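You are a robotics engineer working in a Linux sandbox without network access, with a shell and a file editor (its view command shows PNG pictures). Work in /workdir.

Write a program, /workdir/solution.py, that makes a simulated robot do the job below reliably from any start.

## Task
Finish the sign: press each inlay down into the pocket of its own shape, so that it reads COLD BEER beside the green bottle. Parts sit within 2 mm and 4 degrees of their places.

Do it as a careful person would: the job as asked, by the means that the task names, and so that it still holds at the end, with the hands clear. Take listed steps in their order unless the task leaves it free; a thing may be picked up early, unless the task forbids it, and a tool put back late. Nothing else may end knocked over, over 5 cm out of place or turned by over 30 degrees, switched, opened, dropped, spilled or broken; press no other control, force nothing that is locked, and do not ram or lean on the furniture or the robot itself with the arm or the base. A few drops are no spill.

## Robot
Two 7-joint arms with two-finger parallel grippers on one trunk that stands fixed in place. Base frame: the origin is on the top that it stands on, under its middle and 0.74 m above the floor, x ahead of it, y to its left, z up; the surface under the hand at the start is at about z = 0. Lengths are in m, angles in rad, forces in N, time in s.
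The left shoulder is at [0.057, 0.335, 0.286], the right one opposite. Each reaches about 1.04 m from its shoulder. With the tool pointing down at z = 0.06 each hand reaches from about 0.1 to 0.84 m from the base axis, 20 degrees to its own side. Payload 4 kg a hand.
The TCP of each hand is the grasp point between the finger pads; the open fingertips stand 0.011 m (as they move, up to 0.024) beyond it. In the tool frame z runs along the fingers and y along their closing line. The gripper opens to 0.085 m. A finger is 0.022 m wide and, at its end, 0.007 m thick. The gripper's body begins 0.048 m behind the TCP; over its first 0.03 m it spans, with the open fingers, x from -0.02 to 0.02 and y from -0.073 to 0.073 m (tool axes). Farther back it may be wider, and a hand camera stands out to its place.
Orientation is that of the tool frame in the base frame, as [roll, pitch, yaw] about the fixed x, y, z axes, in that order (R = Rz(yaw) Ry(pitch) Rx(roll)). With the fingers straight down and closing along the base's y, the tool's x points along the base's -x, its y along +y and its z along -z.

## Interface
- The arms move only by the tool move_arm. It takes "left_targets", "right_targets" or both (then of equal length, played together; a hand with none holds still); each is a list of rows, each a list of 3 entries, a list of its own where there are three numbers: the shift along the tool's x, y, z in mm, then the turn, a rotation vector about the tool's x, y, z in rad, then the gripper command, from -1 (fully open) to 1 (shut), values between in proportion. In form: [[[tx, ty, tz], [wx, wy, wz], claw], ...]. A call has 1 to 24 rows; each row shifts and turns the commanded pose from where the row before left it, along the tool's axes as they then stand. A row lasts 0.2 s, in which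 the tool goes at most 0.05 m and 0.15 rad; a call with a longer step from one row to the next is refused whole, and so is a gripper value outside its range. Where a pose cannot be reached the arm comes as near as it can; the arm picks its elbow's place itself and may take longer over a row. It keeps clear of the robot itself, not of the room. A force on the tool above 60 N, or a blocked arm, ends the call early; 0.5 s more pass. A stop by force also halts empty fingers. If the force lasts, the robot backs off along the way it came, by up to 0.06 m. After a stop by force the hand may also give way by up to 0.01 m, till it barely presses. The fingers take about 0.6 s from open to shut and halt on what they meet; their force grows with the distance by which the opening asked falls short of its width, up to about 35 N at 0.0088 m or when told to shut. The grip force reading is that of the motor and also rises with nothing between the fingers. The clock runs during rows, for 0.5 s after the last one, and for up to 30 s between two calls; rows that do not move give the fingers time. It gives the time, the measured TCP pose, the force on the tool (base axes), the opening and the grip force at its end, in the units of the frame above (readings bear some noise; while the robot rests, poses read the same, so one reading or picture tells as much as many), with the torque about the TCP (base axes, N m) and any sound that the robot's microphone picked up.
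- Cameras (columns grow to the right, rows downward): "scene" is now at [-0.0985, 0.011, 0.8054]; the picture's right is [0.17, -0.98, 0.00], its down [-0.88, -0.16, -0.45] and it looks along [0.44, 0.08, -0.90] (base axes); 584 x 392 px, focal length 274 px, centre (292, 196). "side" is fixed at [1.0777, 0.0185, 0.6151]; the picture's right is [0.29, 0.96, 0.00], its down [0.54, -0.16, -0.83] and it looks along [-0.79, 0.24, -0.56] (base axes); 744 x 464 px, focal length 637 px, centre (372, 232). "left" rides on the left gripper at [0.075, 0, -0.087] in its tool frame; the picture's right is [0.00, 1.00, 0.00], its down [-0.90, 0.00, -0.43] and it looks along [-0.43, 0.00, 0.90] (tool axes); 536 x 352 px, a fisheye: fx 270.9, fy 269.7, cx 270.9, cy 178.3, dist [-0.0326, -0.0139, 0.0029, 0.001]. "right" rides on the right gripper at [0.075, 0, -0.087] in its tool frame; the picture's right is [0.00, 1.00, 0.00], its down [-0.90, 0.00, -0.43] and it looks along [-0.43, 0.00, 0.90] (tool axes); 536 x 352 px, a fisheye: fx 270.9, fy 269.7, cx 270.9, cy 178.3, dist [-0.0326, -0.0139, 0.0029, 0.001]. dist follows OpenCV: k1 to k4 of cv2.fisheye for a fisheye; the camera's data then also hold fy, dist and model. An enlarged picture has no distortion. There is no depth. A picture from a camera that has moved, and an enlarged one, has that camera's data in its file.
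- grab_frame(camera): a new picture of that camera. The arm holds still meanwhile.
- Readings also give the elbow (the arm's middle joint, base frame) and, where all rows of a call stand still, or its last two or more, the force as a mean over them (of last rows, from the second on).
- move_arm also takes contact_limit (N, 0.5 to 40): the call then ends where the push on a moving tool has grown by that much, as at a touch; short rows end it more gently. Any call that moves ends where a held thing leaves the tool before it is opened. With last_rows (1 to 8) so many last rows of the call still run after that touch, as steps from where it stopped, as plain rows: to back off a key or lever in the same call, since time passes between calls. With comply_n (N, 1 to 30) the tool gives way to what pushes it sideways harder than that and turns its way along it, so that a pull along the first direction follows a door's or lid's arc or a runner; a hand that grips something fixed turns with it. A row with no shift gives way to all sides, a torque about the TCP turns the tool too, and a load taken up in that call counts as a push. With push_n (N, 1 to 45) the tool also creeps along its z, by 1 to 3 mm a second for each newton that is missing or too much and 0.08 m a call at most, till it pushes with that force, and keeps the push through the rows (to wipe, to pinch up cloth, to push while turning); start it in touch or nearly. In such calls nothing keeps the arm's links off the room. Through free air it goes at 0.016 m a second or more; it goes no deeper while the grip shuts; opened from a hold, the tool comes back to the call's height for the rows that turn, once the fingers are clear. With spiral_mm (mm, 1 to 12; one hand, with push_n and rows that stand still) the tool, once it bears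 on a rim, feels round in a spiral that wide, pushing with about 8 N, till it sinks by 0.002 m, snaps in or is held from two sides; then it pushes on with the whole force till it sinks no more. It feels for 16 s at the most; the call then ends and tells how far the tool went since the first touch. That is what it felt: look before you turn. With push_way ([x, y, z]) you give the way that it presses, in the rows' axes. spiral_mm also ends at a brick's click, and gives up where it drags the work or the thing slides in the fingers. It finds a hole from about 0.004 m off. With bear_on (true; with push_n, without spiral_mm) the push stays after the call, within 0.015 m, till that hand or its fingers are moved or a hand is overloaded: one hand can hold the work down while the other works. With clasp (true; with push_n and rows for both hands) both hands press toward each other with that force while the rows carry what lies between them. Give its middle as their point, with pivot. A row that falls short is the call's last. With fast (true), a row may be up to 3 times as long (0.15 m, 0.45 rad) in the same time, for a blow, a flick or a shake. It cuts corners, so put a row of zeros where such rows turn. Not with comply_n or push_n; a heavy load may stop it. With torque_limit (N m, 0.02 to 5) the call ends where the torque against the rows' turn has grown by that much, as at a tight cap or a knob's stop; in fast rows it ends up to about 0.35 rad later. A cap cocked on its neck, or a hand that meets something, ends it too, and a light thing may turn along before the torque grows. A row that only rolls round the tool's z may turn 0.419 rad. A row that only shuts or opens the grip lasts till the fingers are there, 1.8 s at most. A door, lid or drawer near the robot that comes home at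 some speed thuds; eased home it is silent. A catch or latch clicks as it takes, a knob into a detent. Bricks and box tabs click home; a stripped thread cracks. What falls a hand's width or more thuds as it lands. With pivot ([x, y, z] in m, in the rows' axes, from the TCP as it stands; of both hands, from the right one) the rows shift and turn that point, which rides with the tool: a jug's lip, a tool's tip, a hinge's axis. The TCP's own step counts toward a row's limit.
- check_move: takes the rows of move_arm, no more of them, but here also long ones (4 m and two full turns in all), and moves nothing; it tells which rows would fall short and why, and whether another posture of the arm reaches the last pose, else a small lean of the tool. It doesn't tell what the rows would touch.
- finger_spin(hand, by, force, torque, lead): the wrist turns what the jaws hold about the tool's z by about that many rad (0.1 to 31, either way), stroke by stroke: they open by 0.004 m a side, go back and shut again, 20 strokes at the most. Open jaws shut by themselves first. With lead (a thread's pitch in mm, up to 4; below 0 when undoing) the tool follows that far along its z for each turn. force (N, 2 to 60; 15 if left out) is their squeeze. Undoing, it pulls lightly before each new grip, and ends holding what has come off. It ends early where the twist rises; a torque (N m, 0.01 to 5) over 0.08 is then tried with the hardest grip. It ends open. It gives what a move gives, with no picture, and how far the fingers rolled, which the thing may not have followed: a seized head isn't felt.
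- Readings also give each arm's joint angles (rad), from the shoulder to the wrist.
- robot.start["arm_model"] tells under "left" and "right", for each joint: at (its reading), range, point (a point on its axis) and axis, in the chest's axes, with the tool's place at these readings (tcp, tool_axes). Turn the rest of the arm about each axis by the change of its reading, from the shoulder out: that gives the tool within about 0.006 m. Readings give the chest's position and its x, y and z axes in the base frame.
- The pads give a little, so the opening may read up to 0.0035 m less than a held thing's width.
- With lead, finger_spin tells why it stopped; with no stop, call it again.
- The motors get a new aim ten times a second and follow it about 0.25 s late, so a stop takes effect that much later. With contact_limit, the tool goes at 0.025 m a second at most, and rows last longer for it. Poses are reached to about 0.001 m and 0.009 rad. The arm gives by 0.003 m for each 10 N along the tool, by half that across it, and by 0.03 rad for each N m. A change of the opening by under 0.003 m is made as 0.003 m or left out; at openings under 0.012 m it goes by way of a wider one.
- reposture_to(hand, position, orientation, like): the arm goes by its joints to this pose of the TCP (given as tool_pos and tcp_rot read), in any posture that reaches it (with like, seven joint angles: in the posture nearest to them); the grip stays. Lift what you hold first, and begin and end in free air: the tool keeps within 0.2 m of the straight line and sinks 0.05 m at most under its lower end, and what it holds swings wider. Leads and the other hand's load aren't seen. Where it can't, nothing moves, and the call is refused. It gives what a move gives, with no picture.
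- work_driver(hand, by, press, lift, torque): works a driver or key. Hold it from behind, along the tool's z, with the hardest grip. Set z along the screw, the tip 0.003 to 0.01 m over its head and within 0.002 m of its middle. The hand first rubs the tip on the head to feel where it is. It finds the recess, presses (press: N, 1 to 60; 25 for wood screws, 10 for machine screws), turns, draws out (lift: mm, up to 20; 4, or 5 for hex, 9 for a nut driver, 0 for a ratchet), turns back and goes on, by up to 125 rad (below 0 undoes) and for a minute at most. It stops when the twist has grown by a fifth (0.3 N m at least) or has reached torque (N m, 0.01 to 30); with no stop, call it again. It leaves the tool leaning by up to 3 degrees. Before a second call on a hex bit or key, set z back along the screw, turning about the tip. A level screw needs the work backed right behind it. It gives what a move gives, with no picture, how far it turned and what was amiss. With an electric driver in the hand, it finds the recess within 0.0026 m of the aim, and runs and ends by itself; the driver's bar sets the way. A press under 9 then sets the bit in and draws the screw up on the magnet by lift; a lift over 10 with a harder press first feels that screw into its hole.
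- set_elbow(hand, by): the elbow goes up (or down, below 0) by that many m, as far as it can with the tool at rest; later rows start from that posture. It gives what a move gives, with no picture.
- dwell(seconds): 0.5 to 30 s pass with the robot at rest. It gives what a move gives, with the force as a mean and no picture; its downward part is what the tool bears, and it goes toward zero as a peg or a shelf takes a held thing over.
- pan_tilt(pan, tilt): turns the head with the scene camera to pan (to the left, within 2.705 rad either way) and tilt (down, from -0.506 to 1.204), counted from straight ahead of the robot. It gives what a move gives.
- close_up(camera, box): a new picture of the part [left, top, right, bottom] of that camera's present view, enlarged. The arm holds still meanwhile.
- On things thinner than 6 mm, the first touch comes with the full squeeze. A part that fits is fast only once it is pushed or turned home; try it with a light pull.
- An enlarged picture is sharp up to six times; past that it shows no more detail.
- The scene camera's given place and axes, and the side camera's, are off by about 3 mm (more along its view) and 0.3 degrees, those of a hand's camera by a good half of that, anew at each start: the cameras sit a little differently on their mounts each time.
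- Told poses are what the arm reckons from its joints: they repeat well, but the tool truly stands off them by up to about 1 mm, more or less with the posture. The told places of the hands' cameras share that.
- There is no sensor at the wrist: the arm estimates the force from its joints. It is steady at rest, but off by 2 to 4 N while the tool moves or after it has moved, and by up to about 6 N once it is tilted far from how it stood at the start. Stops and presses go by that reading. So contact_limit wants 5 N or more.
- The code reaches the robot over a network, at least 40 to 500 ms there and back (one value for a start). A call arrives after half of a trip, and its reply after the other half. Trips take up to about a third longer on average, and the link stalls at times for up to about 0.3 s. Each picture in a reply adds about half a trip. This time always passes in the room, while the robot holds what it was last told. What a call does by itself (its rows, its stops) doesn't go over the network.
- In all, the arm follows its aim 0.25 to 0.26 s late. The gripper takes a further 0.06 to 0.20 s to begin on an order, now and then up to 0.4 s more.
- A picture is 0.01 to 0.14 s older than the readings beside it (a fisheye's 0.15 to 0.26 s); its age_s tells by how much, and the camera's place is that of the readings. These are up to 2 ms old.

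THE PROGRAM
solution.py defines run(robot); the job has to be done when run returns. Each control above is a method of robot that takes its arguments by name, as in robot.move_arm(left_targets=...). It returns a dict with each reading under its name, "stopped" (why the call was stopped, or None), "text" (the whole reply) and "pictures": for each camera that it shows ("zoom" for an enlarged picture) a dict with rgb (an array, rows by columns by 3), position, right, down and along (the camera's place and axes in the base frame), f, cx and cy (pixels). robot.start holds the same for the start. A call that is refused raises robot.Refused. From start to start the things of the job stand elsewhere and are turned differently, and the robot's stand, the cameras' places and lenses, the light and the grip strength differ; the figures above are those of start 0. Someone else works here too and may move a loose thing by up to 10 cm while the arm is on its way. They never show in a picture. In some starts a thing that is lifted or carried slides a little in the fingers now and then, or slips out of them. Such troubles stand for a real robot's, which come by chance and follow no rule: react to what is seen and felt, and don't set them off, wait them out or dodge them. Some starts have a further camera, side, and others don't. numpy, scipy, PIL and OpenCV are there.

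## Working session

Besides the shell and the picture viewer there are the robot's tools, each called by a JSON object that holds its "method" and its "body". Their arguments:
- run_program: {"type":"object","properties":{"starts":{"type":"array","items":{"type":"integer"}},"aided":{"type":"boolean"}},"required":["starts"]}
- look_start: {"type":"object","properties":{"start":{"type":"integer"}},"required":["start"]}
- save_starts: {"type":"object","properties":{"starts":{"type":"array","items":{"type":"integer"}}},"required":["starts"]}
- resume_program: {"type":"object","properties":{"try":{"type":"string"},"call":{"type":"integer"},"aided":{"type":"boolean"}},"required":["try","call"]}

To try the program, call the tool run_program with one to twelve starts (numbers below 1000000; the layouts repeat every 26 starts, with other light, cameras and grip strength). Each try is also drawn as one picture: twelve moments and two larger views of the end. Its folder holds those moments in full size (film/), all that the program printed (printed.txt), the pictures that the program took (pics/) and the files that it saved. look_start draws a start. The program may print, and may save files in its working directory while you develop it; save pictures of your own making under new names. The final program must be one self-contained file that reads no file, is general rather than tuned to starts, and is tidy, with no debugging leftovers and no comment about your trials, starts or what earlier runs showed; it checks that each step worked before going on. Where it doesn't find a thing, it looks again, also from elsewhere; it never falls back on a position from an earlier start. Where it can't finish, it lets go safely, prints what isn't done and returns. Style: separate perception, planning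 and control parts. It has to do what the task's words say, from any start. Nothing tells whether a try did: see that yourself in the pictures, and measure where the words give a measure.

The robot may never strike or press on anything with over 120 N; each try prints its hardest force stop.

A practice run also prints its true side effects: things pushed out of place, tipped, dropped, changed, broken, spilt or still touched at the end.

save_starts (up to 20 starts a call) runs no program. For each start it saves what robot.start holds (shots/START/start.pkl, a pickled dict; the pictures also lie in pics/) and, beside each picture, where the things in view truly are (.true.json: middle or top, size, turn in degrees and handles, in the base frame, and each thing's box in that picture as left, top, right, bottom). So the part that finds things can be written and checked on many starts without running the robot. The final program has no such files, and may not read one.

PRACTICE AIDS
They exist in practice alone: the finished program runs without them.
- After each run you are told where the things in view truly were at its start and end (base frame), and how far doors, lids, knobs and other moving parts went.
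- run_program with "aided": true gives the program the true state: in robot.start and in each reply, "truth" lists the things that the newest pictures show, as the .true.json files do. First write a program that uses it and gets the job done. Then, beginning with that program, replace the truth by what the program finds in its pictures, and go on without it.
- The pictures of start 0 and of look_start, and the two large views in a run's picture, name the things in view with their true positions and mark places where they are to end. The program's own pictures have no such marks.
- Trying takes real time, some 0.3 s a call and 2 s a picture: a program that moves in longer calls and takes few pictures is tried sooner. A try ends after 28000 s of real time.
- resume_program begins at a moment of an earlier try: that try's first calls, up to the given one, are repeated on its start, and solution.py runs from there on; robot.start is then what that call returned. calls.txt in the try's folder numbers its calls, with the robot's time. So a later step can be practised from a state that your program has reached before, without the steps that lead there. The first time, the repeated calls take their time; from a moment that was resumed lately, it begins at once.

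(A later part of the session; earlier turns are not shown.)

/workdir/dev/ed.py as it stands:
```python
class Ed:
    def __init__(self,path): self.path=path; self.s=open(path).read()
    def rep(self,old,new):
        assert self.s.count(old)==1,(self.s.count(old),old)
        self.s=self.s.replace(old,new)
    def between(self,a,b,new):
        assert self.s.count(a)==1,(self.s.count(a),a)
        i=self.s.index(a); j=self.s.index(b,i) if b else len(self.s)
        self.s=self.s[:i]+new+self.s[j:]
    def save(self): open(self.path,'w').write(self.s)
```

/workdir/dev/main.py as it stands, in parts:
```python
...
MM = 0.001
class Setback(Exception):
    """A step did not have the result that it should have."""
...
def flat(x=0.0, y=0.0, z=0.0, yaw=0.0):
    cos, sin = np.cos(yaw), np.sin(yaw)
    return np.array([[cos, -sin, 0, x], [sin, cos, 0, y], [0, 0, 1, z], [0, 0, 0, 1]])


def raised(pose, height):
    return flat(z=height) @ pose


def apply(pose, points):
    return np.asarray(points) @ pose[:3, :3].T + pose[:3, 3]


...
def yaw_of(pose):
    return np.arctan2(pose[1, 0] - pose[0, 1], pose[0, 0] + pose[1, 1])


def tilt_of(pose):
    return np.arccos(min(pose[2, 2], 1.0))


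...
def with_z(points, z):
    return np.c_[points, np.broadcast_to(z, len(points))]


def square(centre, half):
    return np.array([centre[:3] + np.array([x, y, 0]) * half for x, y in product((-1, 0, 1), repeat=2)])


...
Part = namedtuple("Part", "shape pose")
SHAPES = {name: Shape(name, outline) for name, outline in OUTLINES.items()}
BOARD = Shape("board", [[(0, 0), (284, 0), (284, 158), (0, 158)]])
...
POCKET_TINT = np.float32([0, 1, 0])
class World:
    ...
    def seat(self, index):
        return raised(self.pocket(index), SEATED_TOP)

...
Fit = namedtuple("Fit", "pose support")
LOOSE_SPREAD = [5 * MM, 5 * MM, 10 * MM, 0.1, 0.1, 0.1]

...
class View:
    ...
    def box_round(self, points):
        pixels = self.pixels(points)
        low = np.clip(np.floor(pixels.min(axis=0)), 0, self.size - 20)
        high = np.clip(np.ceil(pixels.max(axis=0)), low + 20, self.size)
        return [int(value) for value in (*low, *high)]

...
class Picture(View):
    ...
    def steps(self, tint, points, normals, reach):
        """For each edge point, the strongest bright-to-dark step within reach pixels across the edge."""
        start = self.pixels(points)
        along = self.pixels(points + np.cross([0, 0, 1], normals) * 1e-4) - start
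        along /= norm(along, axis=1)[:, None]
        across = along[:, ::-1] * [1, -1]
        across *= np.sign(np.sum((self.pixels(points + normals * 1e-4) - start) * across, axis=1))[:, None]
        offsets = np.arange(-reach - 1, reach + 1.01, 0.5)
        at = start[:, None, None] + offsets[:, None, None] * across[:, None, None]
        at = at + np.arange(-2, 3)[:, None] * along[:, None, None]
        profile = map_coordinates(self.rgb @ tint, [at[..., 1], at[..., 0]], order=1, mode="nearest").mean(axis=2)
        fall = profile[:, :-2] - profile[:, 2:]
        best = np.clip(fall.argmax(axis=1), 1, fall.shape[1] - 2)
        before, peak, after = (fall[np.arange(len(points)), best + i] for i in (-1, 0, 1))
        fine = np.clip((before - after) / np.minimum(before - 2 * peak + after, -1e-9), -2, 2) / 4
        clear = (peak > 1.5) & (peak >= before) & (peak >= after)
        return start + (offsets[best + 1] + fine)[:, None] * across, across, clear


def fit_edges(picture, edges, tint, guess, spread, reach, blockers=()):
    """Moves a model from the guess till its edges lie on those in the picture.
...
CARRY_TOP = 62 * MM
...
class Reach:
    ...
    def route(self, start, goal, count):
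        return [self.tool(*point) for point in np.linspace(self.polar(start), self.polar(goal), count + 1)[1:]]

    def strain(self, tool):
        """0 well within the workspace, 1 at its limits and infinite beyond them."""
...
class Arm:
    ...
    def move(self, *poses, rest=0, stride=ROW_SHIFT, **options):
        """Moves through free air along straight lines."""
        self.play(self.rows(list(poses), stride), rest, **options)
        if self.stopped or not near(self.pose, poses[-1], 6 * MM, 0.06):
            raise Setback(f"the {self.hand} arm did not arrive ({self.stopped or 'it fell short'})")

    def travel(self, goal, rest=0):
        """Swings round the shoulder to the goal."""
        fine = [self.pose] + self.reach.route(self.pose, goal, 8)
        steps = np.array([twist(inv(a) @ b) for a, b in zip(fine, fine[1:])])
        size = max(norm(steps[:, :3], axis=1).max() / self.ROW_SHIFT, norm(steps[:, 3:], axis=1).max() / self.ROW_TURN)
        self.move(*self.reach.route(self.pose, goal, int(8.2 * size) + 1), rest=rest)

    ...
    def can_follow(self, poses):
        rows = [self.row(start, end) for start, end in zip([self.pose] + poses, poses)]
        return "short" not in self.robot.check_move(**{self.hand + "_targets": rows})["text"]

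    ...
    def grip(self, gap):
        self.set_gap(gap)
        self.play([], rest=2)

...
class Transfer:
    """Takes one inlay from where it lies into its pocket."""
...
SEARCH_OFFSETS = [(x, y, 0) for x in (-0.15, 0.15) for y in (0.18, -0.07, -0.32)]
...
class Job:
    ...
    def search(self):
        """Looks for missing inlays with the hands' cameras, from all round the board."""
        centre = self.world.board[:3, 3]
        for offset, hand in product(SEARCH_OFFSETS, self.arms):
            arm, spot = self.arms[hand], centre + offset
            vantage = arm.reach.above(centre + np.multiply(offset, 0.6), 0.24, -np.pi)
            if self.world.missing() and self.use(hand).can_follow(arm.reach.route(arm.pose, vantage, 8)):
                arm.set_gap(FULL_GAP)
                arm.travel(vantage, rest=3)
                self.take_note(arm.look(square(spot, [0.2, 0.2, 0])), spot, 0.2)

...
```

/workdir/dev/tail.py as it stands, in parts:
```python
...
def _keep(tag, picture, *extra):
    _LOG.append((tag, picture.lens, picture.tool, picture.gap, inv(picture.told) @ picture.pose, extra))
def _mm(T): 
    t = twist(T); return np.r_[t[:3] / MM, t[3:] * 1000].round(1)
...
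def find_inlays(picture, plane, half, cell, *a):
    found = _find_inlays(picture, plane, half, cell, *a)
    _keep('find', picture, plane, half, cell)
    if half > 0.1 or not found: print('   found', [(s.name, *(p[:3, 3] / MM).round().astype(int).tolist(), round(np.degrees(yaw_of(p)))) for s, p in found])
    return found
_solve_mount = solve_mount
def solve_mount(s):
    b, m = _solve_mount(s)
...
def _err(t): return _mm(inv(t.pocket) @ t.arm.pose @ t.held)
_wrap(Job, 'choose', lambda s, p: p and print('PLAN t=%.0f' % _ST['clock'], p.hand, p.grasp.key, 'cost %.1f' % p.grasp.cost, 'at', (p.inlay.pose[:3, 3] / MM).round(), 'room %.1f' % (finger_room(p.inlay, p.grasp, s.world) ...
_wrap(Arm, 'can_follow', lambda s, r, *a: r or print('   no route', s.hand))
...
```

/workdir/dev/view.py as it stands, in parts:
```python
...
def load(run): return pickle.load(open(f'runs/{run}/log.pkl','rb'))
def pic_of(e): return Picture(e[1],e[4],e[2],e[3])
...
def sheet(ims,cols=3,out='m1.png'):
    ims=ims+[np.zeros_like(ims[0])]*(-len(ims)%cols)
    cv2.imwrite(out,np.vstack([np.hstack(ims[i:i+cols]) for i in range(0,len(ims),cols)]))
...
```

View /workdir/m1.png

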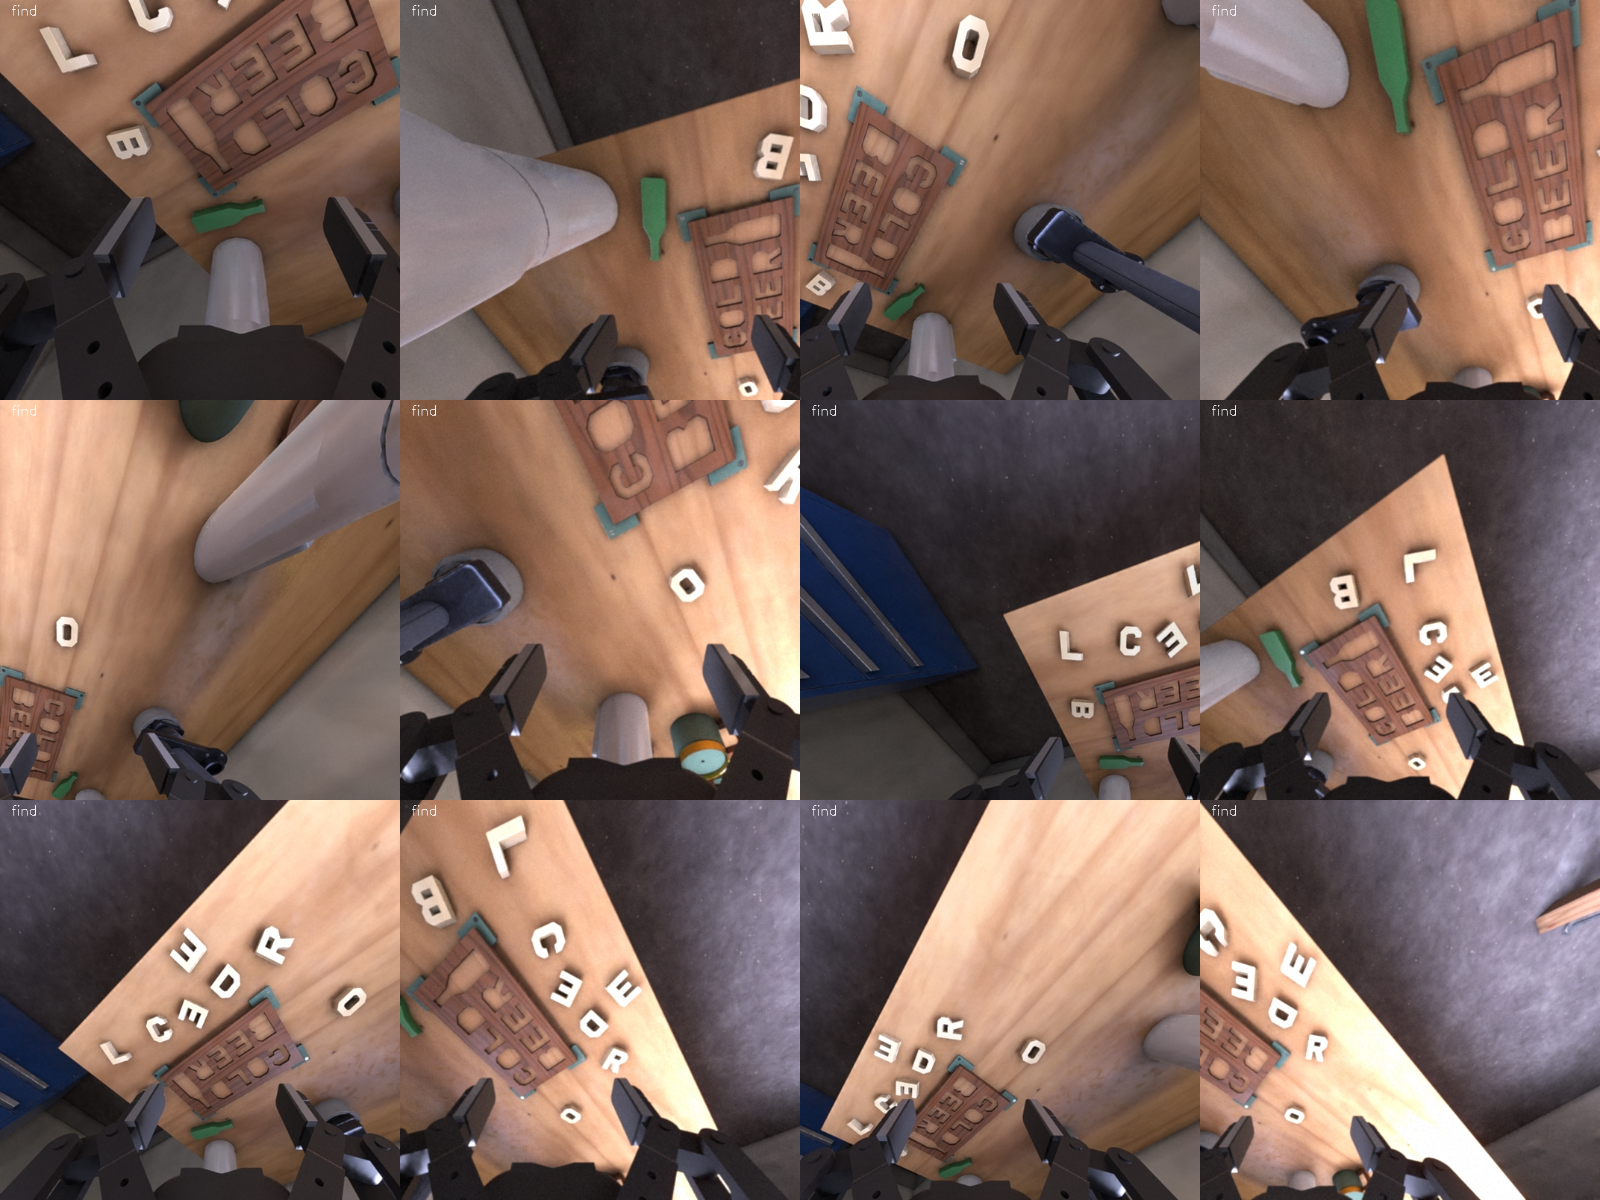

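```bash
cd /workdir/dev; python3 - <<'EOF'
from ed import Ed
e=Ed('main.py')
e.rep("for offset, hand in product(SEARCH_OFFSETS, self.arms):","for hand, offset in product(self.arms, SEARCH_OFFSETS):")
e.save()
e=Ed('tail.py')
e.rep("    if half > 0.1 or not found:","    if (half > 0.1 or not found) and not a:")
e.rep("    _keep('find', picture, plane, half, cell)\n","    if not a: _keep('find', picture, plane, half, cell)\n")
e.rep("_solve_mount = solve_mount\n","""_find_leaning = find_leaning
def find_leaning(picture, place, half, shape, known):
    pose = _find_leaning(picture, place, half, shape, known)
    _keep('lean', picture, shape.name, place, pose, half, [(s.name, p) for s, p in known])
    print('   leaning', shape.name, None if pose is None else (_mm(pose)[:3], 'tilt %.2f' % tilt_of(pose)), '#%d' % (len(_LOG) - 1))
    return pose
_solve_mount = solve_mount
""")
e.rep("'room %.1f' %","'tilt %.2f' % tilt_of(p.inlay.pose), 'room %.1f' %")
e.rep(", 'q', s.arms[p.hand].reply[p.hand + '_joint angles']))","))")
e.save()
EOF
cat > exp3.py <<'EOF'

_dropped = Counter(); _rng = None
_sight = Transfer.sight_pocket
def _drop(self):
    global _rng
    if _rng is None: _rng = np.random.default_rng(int(abs(self.inlay.pose[0, 3]) * 1e4) // 20)
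    if _dropped[self.index] == 0:
        _dropped[self.index] += 1
        arm, w = self.arm, self.world
        for _ in range(200):
            if w.filled and _rng.random() < 0.5:
                s = w.seat(list(w.filled)[_rng.integers(len(w.filled))]); a = _rng.uniform(0, 6.28)
                p = s[:2, 3] + _rng.uniform(0.02, 0.038) * np.array([np.cos(a), np.sin(a)])
            else:
                k = _rng.integers(len(BOARD.points)); p = apply(w.board, with_z(BOARD.points + BOARD.normals * _rng.uniform(-0.002, 0.016), 0))[k, :2]
            tool = flat(*p, CARRY_TOP, yaw_of(self.pocket) + _rng.uniform(-0.8, 0.8)) @ inv(self.held)
            if arm.reach.strain(tool) < 0.5 and arm.can_follow(arm.reach.route(arm.pose, tool, 8)): break
        arm.travel(tool, rest=1)
        print('DROP', self.shape.name, (p / MM).round())
        arm.grip(self.grasp.width + 12 * MM); arm.move(raised(arm.pose, 0.03)); arm.grip(0)
        raise Setback('dropped on purpose')
    _sight(self)
Transfer.sight_pocket = _drop
MOST_ROUNDS = 40
EOF
cd ..; cat dev/main.py dev/tail.py dev/exp3.py > solution.py; python3 -c "import solution"
```

```text
(no output)
```

{"method": "run_program", "body": {"starts": [7,8,9]}}

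```text
start 7: the program ran to its end; ended at 635 s after 373 calls; force stops 0; side effects: none; picture: runs/012_start7/film.png
truly, at the start (base frame, m): letter-c inlay middle [0.41, 0.154, 0.009], turned 104.0 degrees; letter-o inlay middle [0.122, 0.06, 0.009], turned -83.0 degrees; letter-l inlay middle [0.449, 0.269, 0.009], turned 137.0 degrees; letter-d inlay middle [0.338, -0.143, 0.009], turned 166.0 degrees; letter-b inlay middle [0.37, 0.347, 0.009], turned -124.0 degrees; letter-e inlay middle [0.302, -0.065, 0.009], turned -176.0 degrees; letter-e inlay middle [0.484, 0.18, 0.009], turned 136.0 degrees; letter-r inlay middle [0.175, -0.156, 0.009], turned 74.0 degrees; bottle-shaped inlay middle [0.236, 0.326, 0.009], turned 105.0 degrees; sign board middle [0.285, 0.13, 0.009], turned 90.0 degrees
truly, at the end (base frame, m): letter-c inlay middle [0.193, 0.1, 0.02], turned 61.0 degrees; letter-o inlay middle [0.249, 0.077, 0.021], turned -90.0 degrees; letter-l inlay middle [0.311, -0.083, 0.009], turned -40.0 degrees; letter-d inlay middle [0.249, 0.182, 0.021], turned 90.0 degrees; letter-b inlay middle [0.321, 0.025, 0.021], turned 90.0 degrees; letter-e inlay middle [0.321, 0.13, 0.021], turned 90.0 degrees; letter-e inlay middle [0.321, 0.077, 0.021], turned 90.0 degrees; letter-r inlay middle [0.155, 0.05, 0.009], turned 81.0 degrees; bottle-shaped inlay middle [0.263, -0.024, 0.027], turned 68.0 degrees; handle hoop middle [0.185, -0.448, 0.041], turned 0.0 degrees
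eaning R None #87
PLAN t=480 left ('O', 0, 0) cost 1.2 at [391.  43.  18.] tilt 0.00 room 11.5
   fit O [ 0.   0.  -0.1 -2.6 -1.8 -2. ] sup 0.97 #89
   fit O [-2.3  1.2  0.4 -1.9 -8.4  1. ] sup 0.85 #90
   pocket O [-1.7  1.3 -0.1 -0.6  0.6  1.4] sup 0.88 #91
   fit O [ 0.1  0.  -0.1 -1.   2.1  0.6] sup 0.90 #92
   lined [ 0.  -0.2 19.8 -3.8  4.2 -1.8] held [ 1.9  1.2 -0.5  2.6 -6.2 -2. ]
   press 10 [-0.5 -0.2 12.5 -1.7  4.2 -1.5] F [-1.4, -0.3, 0.1] gap 0.0481
   press 20 [-0.7 -0.6 11.4 -3.8  4.2 -1.8] F [-0.8, 0.1, 0.0] gap 0.0481
   fit O [-0.7  0.1 -0.  -2.5 -6.  -0.7] sup 1.00 #93
PLAN t=529 right ('D', 1, 0) cost 1.5 at [146. 222.  18.] tilt 0.00 room 11.5
   fit D [-0.   0.  -0.1  1.5 -2.5 -0.4] sup 1.00 #95
   fit D [ 0.4  0.1 -0.1 14.1 -1.5  1.3] sup 0.87 #96
   pocket D [ 0.   0.1  0.3  1.1 -0.  -0. ] sup 0.98 #97
   fit D [ 0.2 -0.3  0.4 -8.2 -1.4  0.9] sup 0.90 #98
   lined [-1.   0.1 20.4  5.7 -4.6 -4.3] held [ 0.7 -0.6 -0.6  3.  -6.8 -2.2]
   press 10 [-0.5  0.1 11.9  5.7 -2.4 -4.3] F [0.9, -1.2, 4.2] gap 0.038
   press 20 [-0.2 -0.2 11.5  5.7 -4.6 -4.3] F [0.7, -1.7, 2.7] gap 0.038
   fit D [-0.4  0.  -0.2  3.5  0.5 -6. ] sup 1.00 #99
   found [('bottle', 274, -23, 18, 68), ('E', 328, 132, 19, 91), ('E', 328, 80, 19, 90), ('B', 328, 27, 19, 91), ('D', 255, 185, 19, 90), ('O', 255, 80, 19, 90), ('O', 193, 102, 18, 62), ('L', 156, 50, 18, 81), ('L', 312, -80, 18, -112)]
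   found []
   leaning L None #104
   leaning L None #105
   leaning R None #106
   found [('D', 244, 184, 19, 90), ('E', 319, 130, 20, 88)]
   found [('O', 249, 188, 19, 88), ('O', 250, 79, 19, 90), ('bottle', 267, -29, 18, 68), ('D', 189, 101, 18, -128), ('L', 154, 49, 18, 81), ('L', 317, 84, 18, 1), ('L', 317, 138, 18, 0)]
   found [('bottle', 268, -18, 19, 71), ('C', 311, -83, 18, -38)]
   found [('E', 316, 127, 20, 93)]
   found [('E', 316, 80, 19, 90), ('E', 315, 132, 19, 90), ('B', 316, 23, 18, -90), ('L', 317, -82, 18, -129)]
   found [('L', 316, -82, 18, -128)]
   found [('D', 250, 178, 21, 90)]
   found [('D', 251, 184, 19, 90), ('O', 251, 75, 21, 90), ('bottle', 264, -32, 20, 68), ('C', 191, 98, 18, 46), ('B', 154, 51, 18, 81), ('L', 319, 79, 17, 1)]
   found [('bottle', 268, -26, 18, 67)]
   found [('E', 318, 125, 21, 90), ('D', 245, 179, 22, 90)]
   found [('E', 318, 76, 22, 90), ('E', 318, 130, 21, 90), ('B', 319, 23, 22, 90), ('O', 244, 76, 22, 90)]
   found [('D', 311, -83, 19, 136), ('bottle', 290, -44, 18, -126)]
Not done: C, L, R, bottle
clock 635.0 cpu 63

start 8: the program ran to its end; ended at 1613 s after 1043 calls; force stops 0; side effects: none; picture: runs/012_start8/film.png
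truly, at the start (base frame, m): letter-c inlay middle [0.486, 0.219, 0.009], turned -75.0 degrees; letter-o inlay middle [0.197, -0.079, 0.009], turned -75.0 degrees; letter-l inlay middle [0.489, 0.34, 0.009], turned 26.0 degrees; letter-d inlay middle [0.464, -0.15, 0.009], turned -58.0 degrees; letter-b inlay middle [0.405, 0.273, 0.009], turned -7.0 degrees; letter-e inlay middle [0.429, -0.013, 0.009], turned -90.0 degrees; letter-e inlay middle [0.423, 0.077, 0.009], turned 35.0 degrees; letter-r inlay middle [0.332, -0.131, 0.009], turned 9.0 degrees; bottle-shaped inlay middle [0.104, 0.196, 0.009], turned 91.0 degrees; sign board middle [0.285, 0.13, 0.009], turned 90.0 degrees
truly, at the end (base frame, m): letter-c inlay middle [0.149, 0.053, 0.009], turned 85.0 degrees; letter-o inlay middle [0.249, 0.077, 0.021], turned 90.0 degrees; letter-l inlay middle [0.249, 0.129, 0.021], turned 90.0 degrees; letter-d inlay middle [0.249, 0.181, 0.021], turned 90.0 degrees; letter-b inlay middle [0.32, 0.025, 0.021], turned 90.0 degrees; letter-e inlay middle [0.29, 0.065, 0.039], turned -152.0 degrees; letter-e inlay middle [0.321, 0.078, 0.021], turned 91.0 degrees; letter-r inlay middle [0.19, 0.152, 0.02], turned -118.0 degrees; bottle-shaped inlay middle [0.32, 0.303, 0.013], turned 89.0 degrees; handle hoop middle [0.185, -0.448, 0.041], turned 0.0 degrees
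ing E None #497
   leaning E None #498
   leaning R None #499
   leaning E None #500
   leaning E None #501
PLAN t=1448 left ('E', 2, 0) cost 3.0 at [297.  64.  36.] tilt 0.00 room 11.5
   fit E [-0.  -0.1  0.3 -3.9  2.6  0.2] sup 0.93 #503
PLAN t=1473 left ('E', 2, 0) cost 3.0 at [291.  62.  48.] tilt 0.00 room 11.5
   fit E [ 0.  -0.   0.1 -1.3  2.5  0.5] sup 0.95 #505
   fit E [-0.8 -1.   0.3  3.3  1.2 -3.2] sup 0.87 #506
   pocket E None sup 0.23 #507
the pocket for the E can't be made out
   found [('D', 254, 184, 19, 90), ('E', 306, 65, 19, -153), ('C', 150, 53, 17, 85), ('L', 255, 131, 19, 89), ('bottle', 316, 298, 18, 90), ('O', 254, 79, 19, 90), ('B', 327, 26, 19, 91), ('L', 190, 156, 18, -117)]
   leaning E None #510
   leaning E None #511
   leaning E None #512
   leaning E None #513
   leaning E None #514
   leaning E None #515
   leaning E None #516
   leaning E None #517
   leaning E None #518
   leaning E None #519
   leaning E None #520
   leaning E None #521
   leaning R None #522
   leaning E None #523
   leaning E None #524
PLAN t=1500 right ('E', 2, 0) cost 3.0 at [297.  64.  36.] tilt 0.00 room 11.5
   fit E [-0.  -0.2  0.5 -6.   0.8 -1.2] sup 0.98 #526
PLAN t=1529 right ('E', 0, 0) cost 0.0 at [290.  63.  48.] tilt 0.00 room 11.5
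   fit E [ 0.1 -0.  -0.2  5.6 -1.   2.5] sup 0.96 #528
   fit E [  0.1   0.1   0.6   1.4 -16.2  -0.9] sup 0.98 #529
   pocket E None sup 0.36 #530
the pocket for the E can't be made out
   found [('D', 254, 184, 19, 90), ('C', 150, 53, 18, 85), ('E', 305, 66, 19, -153), ('L', 255, 131, 19, 90), ('bottle', 316, 298, 18, 90), ('B', 327, 26, 19, 91), ('O', 254, 79, 19, 90), ('L', 190, 156, 18, -117)]
   leaning E None #533
   leaning E None #534
   leaning E None #535
   leaning E None #536
   leaning E None #537
   leaning E None #538
   leaning E None #539
   leaning E None #540
   leaning E None #541
   leaning E None #542
   leaning E None #543
   leaning E None #544
   leaning E None #545
   leaning R None #546
   leaning E None #547
   leaning E None #548
PLAN t=1558 right ('E', 2, 0) cost 3.0 at [296.  65.  36.] tilt 0.00 room 11.5
   fit E [-0.  -0.1  0.4 -3.9  2.8 -0.4] sup 0.98 #550
PLAN t=1584 right ('E', 0, 3.141592653589793) cost 0.0 at [289.  64.  48.] tilt 0.00 room 11.5
   fit E [-0.   0.  -0.1 -1.9  6.   0.2] sup 0.99 #552
   fit E [ 0.3  0.7  0.3 -2.5 -4.1 -2.6] sup 0.84 #553
   pocket E None sup 0.46 #554
the pocket for the E can't be made out
Not done: C, E, E, R, bottle
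clock 1613.4 cpu 301

start 9: the program ran to its end; ended at 1707 s after 956 calls; force stops 0; side effects: none; picture: runs/012_start9/film.png
truly, at the start (base frame, m): letter-c inlay middle [0.467, 0.251, 0.009], turned 71.0 degrees; letter-o inlay middle [0.125, -0.1, 0.009], turned 51.0 degrees; letter-l inlay middle [0.458, 0.36, 0.009], turned 97.0 degrees; letter-d inlay middle [0.476, -0.128, 0.009], turned -145.0 degrees; letter-b inlay middle [0.362, 0.347, 0.009], turned -62.0 degrees; letter-e inlay middle [0.478, 0.028, 0.009], turned 157.0 degrees; letter-e inlay middle [0.421, 0.164, 0.009], turned -51.0 degrees; letter-r inlay middle [0.361, -0.102, 0.009], turned -20.0 degrees; bottle-shaped inlay middle [0.24, 0.32, 0.009], turned 99.0 degrees; sign board middle [0.285, 0.13, 0.009], turned 90.0 degrees
truly, at the end (base frame, m): letter-c inlay middle [0.25, 0.026, 0.021], turned 90.0 degrees; letter-o inlay middle [0.249, 0.078, 0.021], turned 90.0 degrees; letter-l inlay middle [0.472, -0.124, 0.009], turned 51.0 degrees; letter-d inlay middle [0.191, 0.127, 0.019], turned 120.0 degrees; letter-b inlay middle [0.321, 0.026, 0.021], turned 90.0 degrees; letter-e inlay middle [0.321, 0.078, 0.021], turned 90.0 degrees; letter-e inlay middle [0.321, 0.13, 0.021], turned 90.0 degrees; letter-r inlay middle [0.321, 0.182, 0.021], turned 90.0 degrees; bottle-shaped inlay middle [0.285, 0.236, 0.021], turned 90.0 degrees; handle hoop middle [0.185, -0.448, 0.041], turned 0.0 degrees
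40, 19, 90), ('E', 327, 132, 19, 90), ('E', 327, 80, 19, 91), ('B', 327, 27, 19, 90), ('R', 326, 185, 19, 90), ('L', 194, 127, 18, 125), ('O', 254, 79, 19, 90), ('C', 255, 26, 19, 90), ('L', 467, -119, 18, -38)]
   found []
   leaning L None #435
   leaning L None #436
   leaning L None #437
   leaning L None #438
   leaning L None #439
   leaning L None #440
   leaning L None #441
   leaning L None #442
   leaning L None #443
   leaning L None #444
   leaning L None #445
   leaning L None #446
   leaning L None #447
   found [('bottle', 282, 241, 20, 90), ('E', 321, 131, 19, 89), ('R', 320, 186, 20, 88)]
   found [('O', 250, 81, 21, 90), ('C', 251, 26, 19, 89), ('D', 186, 133, 18, 135), ('L', 320, 131, 18, 0), ('L', 319, 85, 17, 0)]
PLAN t=1630 left ('L', 0, 3.141592653589793) cost 0.0 at [311. 120.  48.] tilt 0.00 room 11.5
   fit E [ -0.6   4.7 -13.6  -2.1  -2.6   0.1] sup 1.00 #451
   found [('bottle', 290, 240, 19, 90), ('E', 327, 132, 19, 90), ('E', 326, 80, 19, 91), ('B', 327, 27, 19, 90), ('R', 326, 185, 19, 90), ('L', 194, 127, 18, 125), ('O', 254, 79, 19, 90), ('C', 255, 26, 19, 90), ('L', 467, -119, 18, -38)]
   found []
   leaning L None #455
   leaning L None #456
   leaning L None #457
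   leaning L None #458
   leaning L None #459
   leaning L None #460
   leaning L None #461
   leaning L None #462
   leaning L None #463
   leaning L None #464
   leaning L None #465
   leaning L None #466
   leaning L None #467
   found [('bottle', 283, 241, 22, 90), ('L', 315, 136, 18, -1)]
PLAN t=1664 left ('L', 0, 3.141592653589793) cost 0.0 at [319. 135.  48.] tilt 0.00 room 11.5
   fit L [ -2.1   4.5 -15.5  96.2 -50.  -13.7] sup 0.99 #470
   found [('bottle', 290, 240, 19, 90), ('E', 327, 132, 19, 90), ('E', 326, 80, 19, 90), ('B', 327, 27, 19, 90), ('R', 326, 185, 19, 90), ('L', 194, 127, 18, 125), ('O', 254, 79, 19, 90), ('C', 255, 26, 19, 90), ('L', 467, -119, 18, -39)]
   found []
   leaning L None #474
   leaning L None #475
   leaning L None #476
   leaning L None #477
   leaning L None #478
   leaning L None #479
   leaning L None #480
   leaning L None #481
   leaning L None #482
   leaning L None #483
   leaning L None #484
   leaning L None #485
   leaning L None #486
   found [('bottle', 283, 241, 21, 90), ('L', 315, 136, 18, -1), ('R', 320, 185, 20, 90)]
PLAN t=1697 left ('L', 0, 3.141592653589793) cost 0.0 at [319. 135.  48.] tilt 0.00 room 11.5
   fit L [ -2.1   4.3 -15.   96.9 -66.7 -14.7] sup 0.79 #489
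Not done: L, D
clock 1706.5 cpu 290
```

```bash
cd /workdir; cat > dev/v6.py <<'EOF'
from view import *
ims=[]
for run in sys.argv[1:]:
    L=load(run)
    es=[e for e in L if e[0]=='find' and e[5][1]>0.3]
    e=es[-1]; pic=pic_of(e); b=pic.box_round(square(np.array([.27,.11,.018]),np.array([.17,.24,0])))
    ims.append(cv2.resize(e[1]['rgb'][b[1]:b[3],b[0]:b[2],::-1],(800,620),interpolation=cv2.INTER_CUBIC))
sheet(ims,2)
EOF
python3 dev/v6.py 012_start7 012_start8 012_start9; for s in 7 8 9; do echo == $s; grep -E "^DROP|^PLAN|^the |leaning.*tilt" runs/012_start$s/printed.txt | cut -c1-130 | head -45; done
```

```text
== 7
PLAN t=44 left ('E', 0, 0) cost 0.0 at [484. 181.  18.] tilt 0.00 room 11.5
DROP E [370. 184.]
PLAN t=73 right ('E', 0, 3.141592653589793) cost 0.0 at [420. 219.  18.] tilt 0.00 room 11.5
PLAN t=114 right ('E', 0, 3.141592653589793) cost 0.0 at [303. -63.  18.] tilt 0.00 room 11.5
DROP E [200. 221.]
PLAN t=140 right ('D', 0, 3.141592653589793) cost 0.0 at [ 339. -141.   18.] tilt 0.00 room 11.5
the D is not in the fingers
PLAN t=160 left ('B', 0, 0) cost 0.0 at [371. 348.  18.] tilt 0.00 room 11.5
DROP B [321. 110.]
PLAN t=190 right ('B', 0, 0) cost 0.0 at [323. 135.  36.] tilt 0.00 room 9.5
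PLAN t=225 right ('O', 0, 3.141592653589793) cost 0.0 at [123.  61.  18.] tilt 0.00 room 11.5
DROP O [379.  54.]
PLAN t=253 left ('R', 0, 0) cost 0.0 at [ 176. -154.   18.] tilt 0.00 room 11.5
DROP R [201.  51.]
PLAN t=287 left ('C', 0, 0) cost 0.0 at [411. 155.  18.] tilt 0.00 room 11.5
DROP C [208. 104.]
PLAN t=317 left ('L', 0, 0) cost 0.0 at [450. 273.  18.] tilt 0.00 room 11.5
DROP L [284. -21.]
PLAN t=349 left ('L', 0, 3.141592653589793) cost 0.0 at [319. -81.  18.] tilt 0.00 room 11.5
the L is not where it was seen
PLAN t=374 right ('L', 0, 3.141592653589793) cost 0.0 at [156.  50.  18.] tilt 0.00 room 11.5
PLAN t=383 right ('C', 0, 3.141592653589793) cost 0.0 at [311. -81.  18.] tilt 0.00 room 11.5
PLAN t=390 right ('bottle', 0, 0) cost 0.0 at [236. 327.  18.] tilt 0.00 room 11.5
DROP bottle [264. -24.]
PLAN t=414 right ('E', 0, 0) cost 0.0 at [154. 216.  18.] tilt 0.00 room 11.5
PLAN t=450 right ('D', 0, 0) cost 0.0 at [397. -85.  18.] tilt 0.00 room 11.5
DROP D [203. 237.]
PLAN t=480 left ('O', 0, 0) cost 1.2 at [391.  43.  18.] tilt 0.00 room 11.5
PLAN t=529 right ('D', 1, 0) cost 1.5 at [146. 222.  18.] tilt 0.00 room 11.5
== 8
PLAN t=44 right ('bottle', 0, 0) cost 0.0 at [104. 196.  18.] tilt 0.00 room 11.5
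DROP bottle [309. 276.]
PLAN t=73 left ('E', 0, 0) cost 0.0 at [423.  77.  18.] tilt 0.00 room 11.5
DROP E [312. -14.]
PLAN t=104 left ('E', 0, 3.141592653589793) cost 0.0 at [329. -68.  18.] tilt 0.00 room 11.5
PLAN t=146 left ('E', 0, 3.141592653589793) cost 0.0 at [428. -13.  18.] tilt 0.00 room 11.5
DROP E [332.  47.]
PLAN t=176 left ('B', 0, 3.141592653589793) cost 0.0 at [405. 273.  18.] tilt 0.00 room 11.5
DROP B [350.  60.]
   leaning B (array([375.2,  64.8,  38.4]), 'tilt 0.43') #33
PLAN t=207 left ('B', 0, 0) cost 0.0 at [375.  65.  38.] tilt 0.43 room 11.5
PLAN t=224 left ('B', 0, 0) cost 0.0 at [384.  66.  27.] tilt 0.51 room 11.5
the pocket for the B can't be made out
PLAN t=250 left ('R', 0, 0) cost 0.0 at [ 331. -130.   18.] tilt 0.00 room 11.5
DROP R [190. 107.]
PLAN t=285 right ('D', 0, 3.141592653589793) cost 0.0 at [ 463. -149.   18.] tilt 0.00 room 11.5
DROP D [349.  67.]
PLAN t=316 left ('D', 0, 0) cost 2.4 at [354.  64.  36.] tilt 0.00 room 11.5
PLAN t=331 left ('L', 0, 0) cost 0.0 at [350.  61.  51.] tilt 0.05 room 11.5
PLAN t=334 left ('D', 0, 0) cost 1.2 at [348.  63.  51.] tilt 0.22 room 11.5
PLAN t=358 left ('O', 0, 0) cost 0.0 at [197. -78.  18.] tilt 0.00 room 11.5
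DROP O [340.  91.]
PLAN t=381 left ('O', 0, 3.141592653589793) cost 0.0 at [358.  93.  36.] tilt 0.00 room 11.5
the O is not where it was seen
PLAN t=399 right ('O', 0, 3.141592653589793) cost 0.0 at [359.  93.  36.] tilt 0.00 room 11.5
the O is not where it was seen
PLAN t=416 right ('O', 0, 0) cost 0.0 at [359.  93.  36.] tilt 0.00 room 11.5
the O is not where it was seen
PLAN t=432 left ('O', 1, 0) cost 1.5 at [359.  93.  36.] tilt 0.00 room 11.5
the O is not where it was seen
PLAN t=454 right ('O', 1, 0) cost 1.5 at [359.  93.  36.] tilt 0.00 room 11.5
the O is not where it was seen
PLAN t=471 left ('O', 1, 3.141592653589793) cost 1.5 at [359.  93.  36.] tilt 0.00 room 11.5
the O is not where it was seen
PLAN t=494 right ('O', 1, 3.141592653589793) cost 1.5 at [359.  93.  36.] tilt 0.00 room 11.5
the O is not where it was seen
PLAN t=515 left ('O', 0, 0) cost 0.0 at [358.  93.  36.] tilt 0.00 room 11.5
the O is not where it was seen
PLAN t=534 left ('O', 0, 3.141592653589793) cost 0.0 at [358.  93.  36.] tilt 0.00 room 11.5
the O is not where it was seen
PLAN t=551 left ('C', 0, 0) cost 0.0 at [358.  93.  36.] tilt 0.00 room 11.5
the C is not where it was seen
PLAN t=569 right ('O', 0, 3.141592653589793) cost 0.0 at [358.  93.  36.] tilt 0.00 room 11.5
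the O is not where it was seen
PLAN t=586 right ('O', 0, 0) cost 0.0 at [359.  93.  36.] tilt 0.00 room 11.5
== 9
PLAN t=46 right ('bottle', 0, 0) cost 0.0 at [239. 319.  18.] tilt 0.00 room 11.5
DROP bottle [269. 283.]
PLAN t=80 left ('E', 0, 0) cost 0.0 at [476.  29.  18.] tilt 0.00 room 11.5
DROP E [324. -12.]
PLAN t=116 left ('E', 0, 3.141592653589793) cost 0.0 at [348. -57.  18.] tilt 0.00 room 11.5
PLAN t=158 left ('B', 0, 0) cost 0.0 at [361. 346.  18.] tilt 0.00 room 11.5
DROP B [302.  70.]
PLAN t=189 right ('B', 0, 0) cost 0.0 at [306.  73.  36.] tilt 0.00 room 11.5
PLAN t=197 right ('B', 0, 0) cost 0.0 at [300.  71.  48.] tilt 0.00 room 11.5
PLAN t=224 right ('E', 0, 3.141592653589793) cost 0.0 at [419. 165.  18.] tilt 0.00 room 11.5
the pocket for the E can't be made out
PLAN t=255 left ('E', 0, 3.141592653589793) cost 0.0 at [420. 164.  18.] tilt 0.00 room 11.5
DROP E [377.  26.]
PLAN t=288 left ('R', 0, 0) cost 0.0 at [ 359. -106.   18.] tilt 0.00 room 11.5
DROP R [372. 108.]
PLAN t=332 left ('O', 0, 0) cost 0.0 at [ 126. -100.   18.] tilt 0.00 room 11.5
DROP O [323.  63.]
PLAN t=370 left ('O', 0, 3.141592653589793) cost 0.0 at [329.  64.  36.] tilt 0.00 room 11.5
PLAN t=388 right ('E', 0, 0) cost 2.4 at [322.  83.  30.] tilt 0.19 room 1.5
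PLAN t=393 right ('L', 0, 3.141592653589793) cost 1.2 at [323.  65.  39.] tilt 0.05 room 11.5
PLAN t=402 right ('O', 0, 3.141592653589793) cost 0.0 at [321.  63.  48.] tilt 0.00 room 11.5
PLAN t=426 right ('R', 0, 3.141592653589793) cost 0.0 at [401. 139.  18.] tilt 0.00 room 6.5
PLAN t=463 left ('C', 0, 0) cost 0.0 at [466. 251.  18.] tilt 0.00 room 11.5
DROP C [237.  61.]
PLAN t=498 right ('C', 0, 3.141592653589793) cost 0.0 at [237.  55.  36.] tilt 0.00 room 11.5
PLAN t=510 right ('C', 0, 3.141592653589793) cost 0.0 at [233.  55.  43.] tilt 0.37 room 9.5
PLAN t=546 left ('L', 0, 0) cost 0.0 at [456. 360.  18.] tilt 0.00 room 11.5
DROP L [348. -18.]
PLAN t=578 left ('L', 0, 3.141592653589793) cost 0.0 at [432. -63.  18.] tilt 0.00 room 11.5
PLAN t=595 left ('D', 0, 0) cost 1.2 at [ 475. -126.   18.] tilt 0.00 room 11.5
DROP D [205. 102.]
PLAN t=624 left ('L', 0, 3.141592653589793) cost 0.0 at [433. -61.  18.] tilt 0.00 room 11.5
the L is not in the fingers
PLAN t=701 right ('L', 0, 3.141592653589793) cost 0.0 at [441. -57.  18.] tilt 0.00 room 11.5
the L is not in the fingers
PLAN t=756 right ('L', 0, 0) cost 0.0 at [314.  81.  36.] tilt 0.00 room 4.5
PLAN t=766 right ('E', 1, 0) cost 1.5 at [386.  40.  18.] tilt 0.00 room 11.5
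PLAN t=774 right ('L', 1, 0) cost 1.5 at [384.  40.  18.] tilt 0.11 room 11.5
PLAN t=777 right ('L', 1, 0) cost 1.5 at [385.  39.  21.] tilt 0.30 room 11.5
PLAN t=780 right ('L', 2, 0) cost 3.0 at [383.  38.  17.] tilt 0.58 room 11.5
PLAN t=784 right ('L', 0, 0) cost 0.0 at [387.  45.  26.] tilt 0.49 room 11.5
PLAN t=789 right ('E', 0, 0) cost 1.2 at [386.  40.  28.] tilt 0.54 room 10.5
PLAN t=792 right ('E', 0, 0) cost 0.0 at [386.  40.  27.] tilt 0.48 room 6.5
PLAN t=841 left ('L', 1, 0) cost 1.5 at [319. 135.  48.] tilt 0.00 room 11.5
PLAN t=851 right ('L', 0, 0) cost 2.4 at [322. 126.  37.] tilt 0.24 room 11.5
```

View /workdir/m1.png

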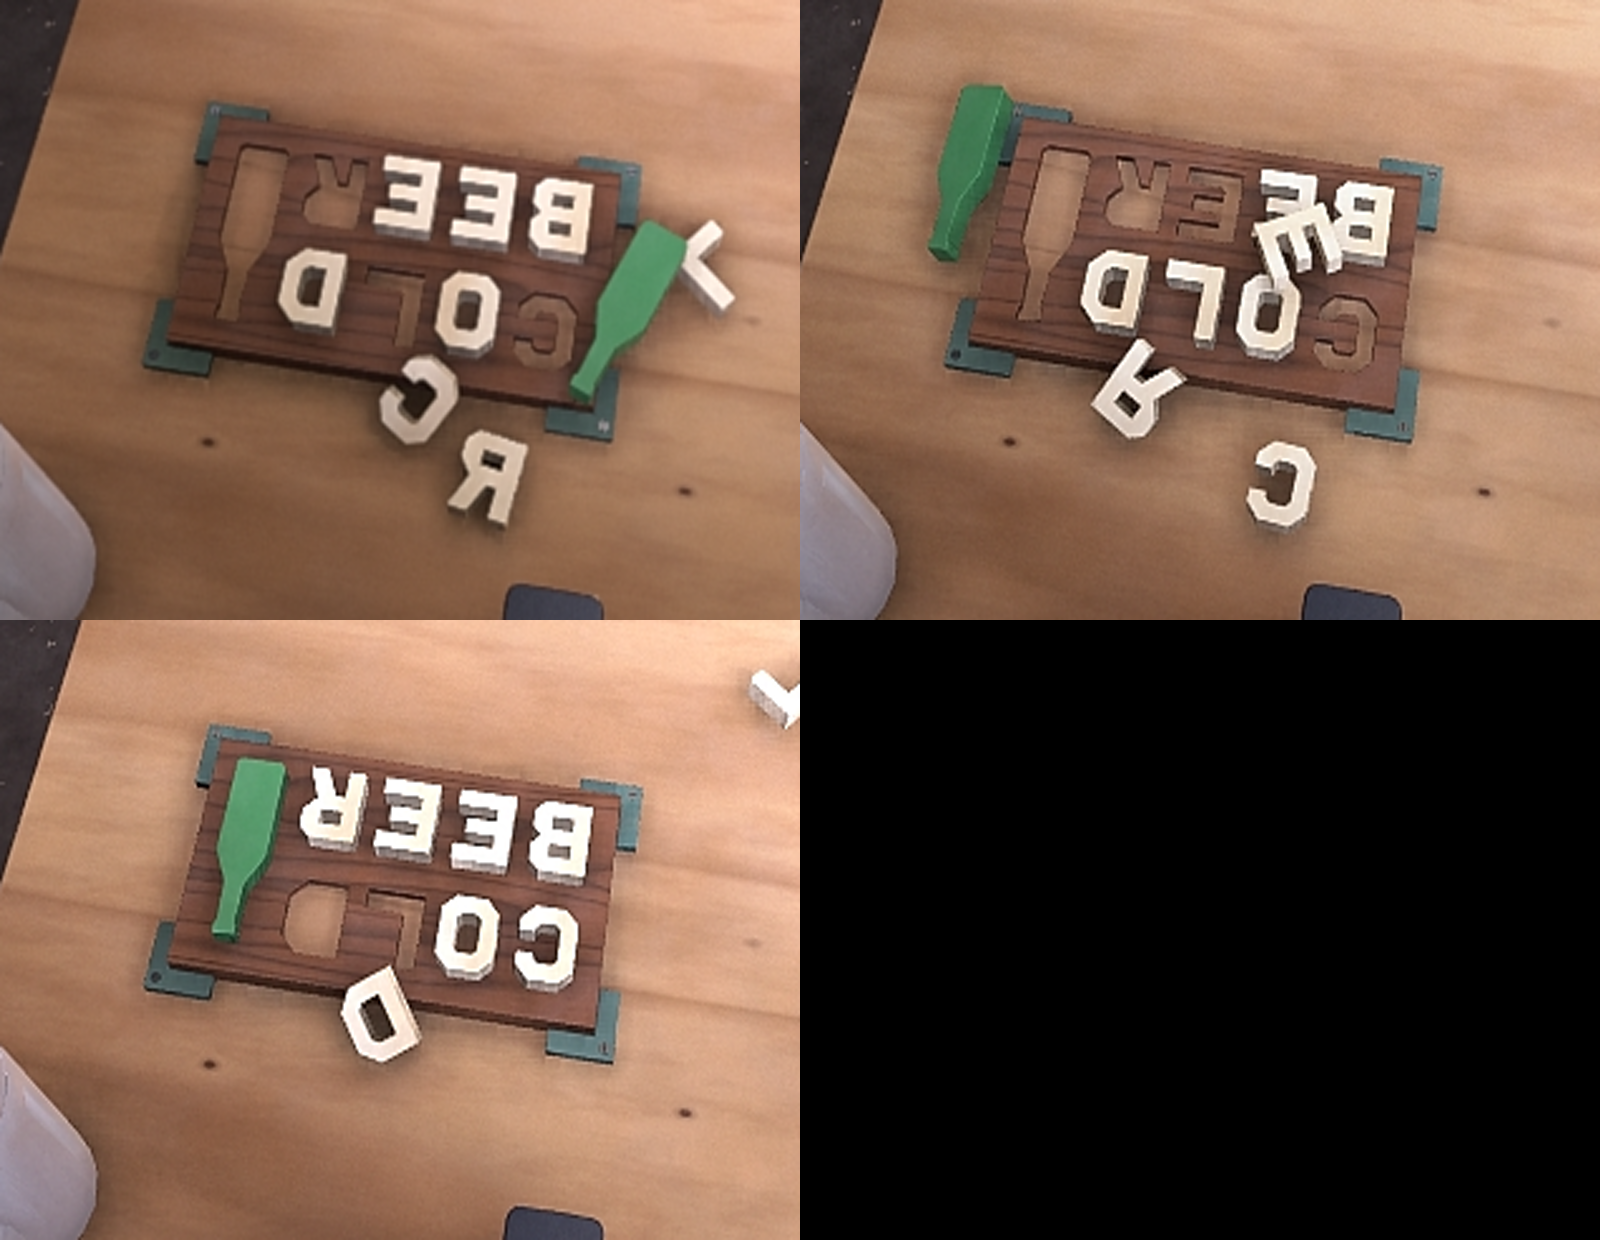

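```bash
cd /workdir; cp dev/main.py dev/main_v1.py; cd dev; python3 - <<'EOF'
from ed import Ed
e=Ed('main.py')
e.rep("clear = (peak > 1.5) & (peak >= before) & (peak >= after)","clear = (peak > max(1.5, FAINT * np.percentile(peak, 80))) & (peak >= before) & (peak >= after)")
e.rep('LOOSE_SPREAD = [','FAINT = 0.1\nLOOSE_SPREAD = [')
e.save()
EOF
cd ..; cat > dev/t14.py <<'EOF'
from view import *
import main,glob
out={}
for run in sorted(glob.glob('runs/010_*'))+['runs/012_start9']:
  L=load(run[5:])
  for i,e in enumerate(L):
    if e[0] not in('inlay','pocket') or e[5][2] is None: continue
    name,guess,pose,x=e[5]; sh=SHAPES[name]; pic=pic_of(e)
    kind='pocket' if e[0]=='pocket' else 'held' if x[2]<0.005 else 'loose'
    if '012' in run:
        if not(kind=='loose' and name=='L' and i>200): continue
        kind='falseL'
    r=[]
    for main.FAINT in (0,0.06,0.1,0.15,0.2):
        if kind=='pocket': f=fit_edges(pic,sh.pocket_edges,POCKET_TINT,pose,[3*MM,3*MM,MM,.003,.003,.005],0.5*MM,[Part(SHAPES[n],p) for n,p in x])
        else: f=fit_edges(pic,sh.edges_and_foot if kind=='held' else sh.edges,sh.tint,pose,x,0.5*MM)
        r.append(f.support)
    out.setdefault(kind,[]).append(r)
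for k,v in out.items(): print(k,len(v)); print(np.percentile(v,[0,5,25,50,100],axis=0))
EOF
python3 dev/t14.py
```

```text
loose 116
[[0.83 0.83 0.83 0.79 0.75]
 [0.95 0.95 0.95 0.95 0.95]
 [0.99 0.99 0.99 0.99 0.99]
 [1.   1.   1.   1.   1.  ]
 [1.   1.   1.   1.   1.  ]]
held 118
[[0.68 0.65 0.63 0.57 0.54]
 [0.75 0.74 0.73 0.73 0.68]
 [0.87 0.86 0.86 0.83 0.75]
 [0.95 0.95 0.94 0.91 0.87]
 [1.   1.   1.   1.   1.  ]]
pocket 58
[[0.66 0.66 0.66 0.66 0.65]
 [0.77 0.77 0.77 0.77 0.76]
 [0.86 0.86 0.86 0.85 0.84]
 [0.92 0.92 0.92 0.92 0.91]
 [1.   1.   1.   1.   1.  ]]
falseL 18
[[0.66 0.65 0.64 0.62 0.6 ]
 [0.68 0.66 0.65 0.65 0.61]
 [0.71 0.69 0.69 0.69 0.69]
 [0.73 0.75 0.75 0.75 0.72]
 [0.99 0.99 0.99 0.99 0.99]]
```

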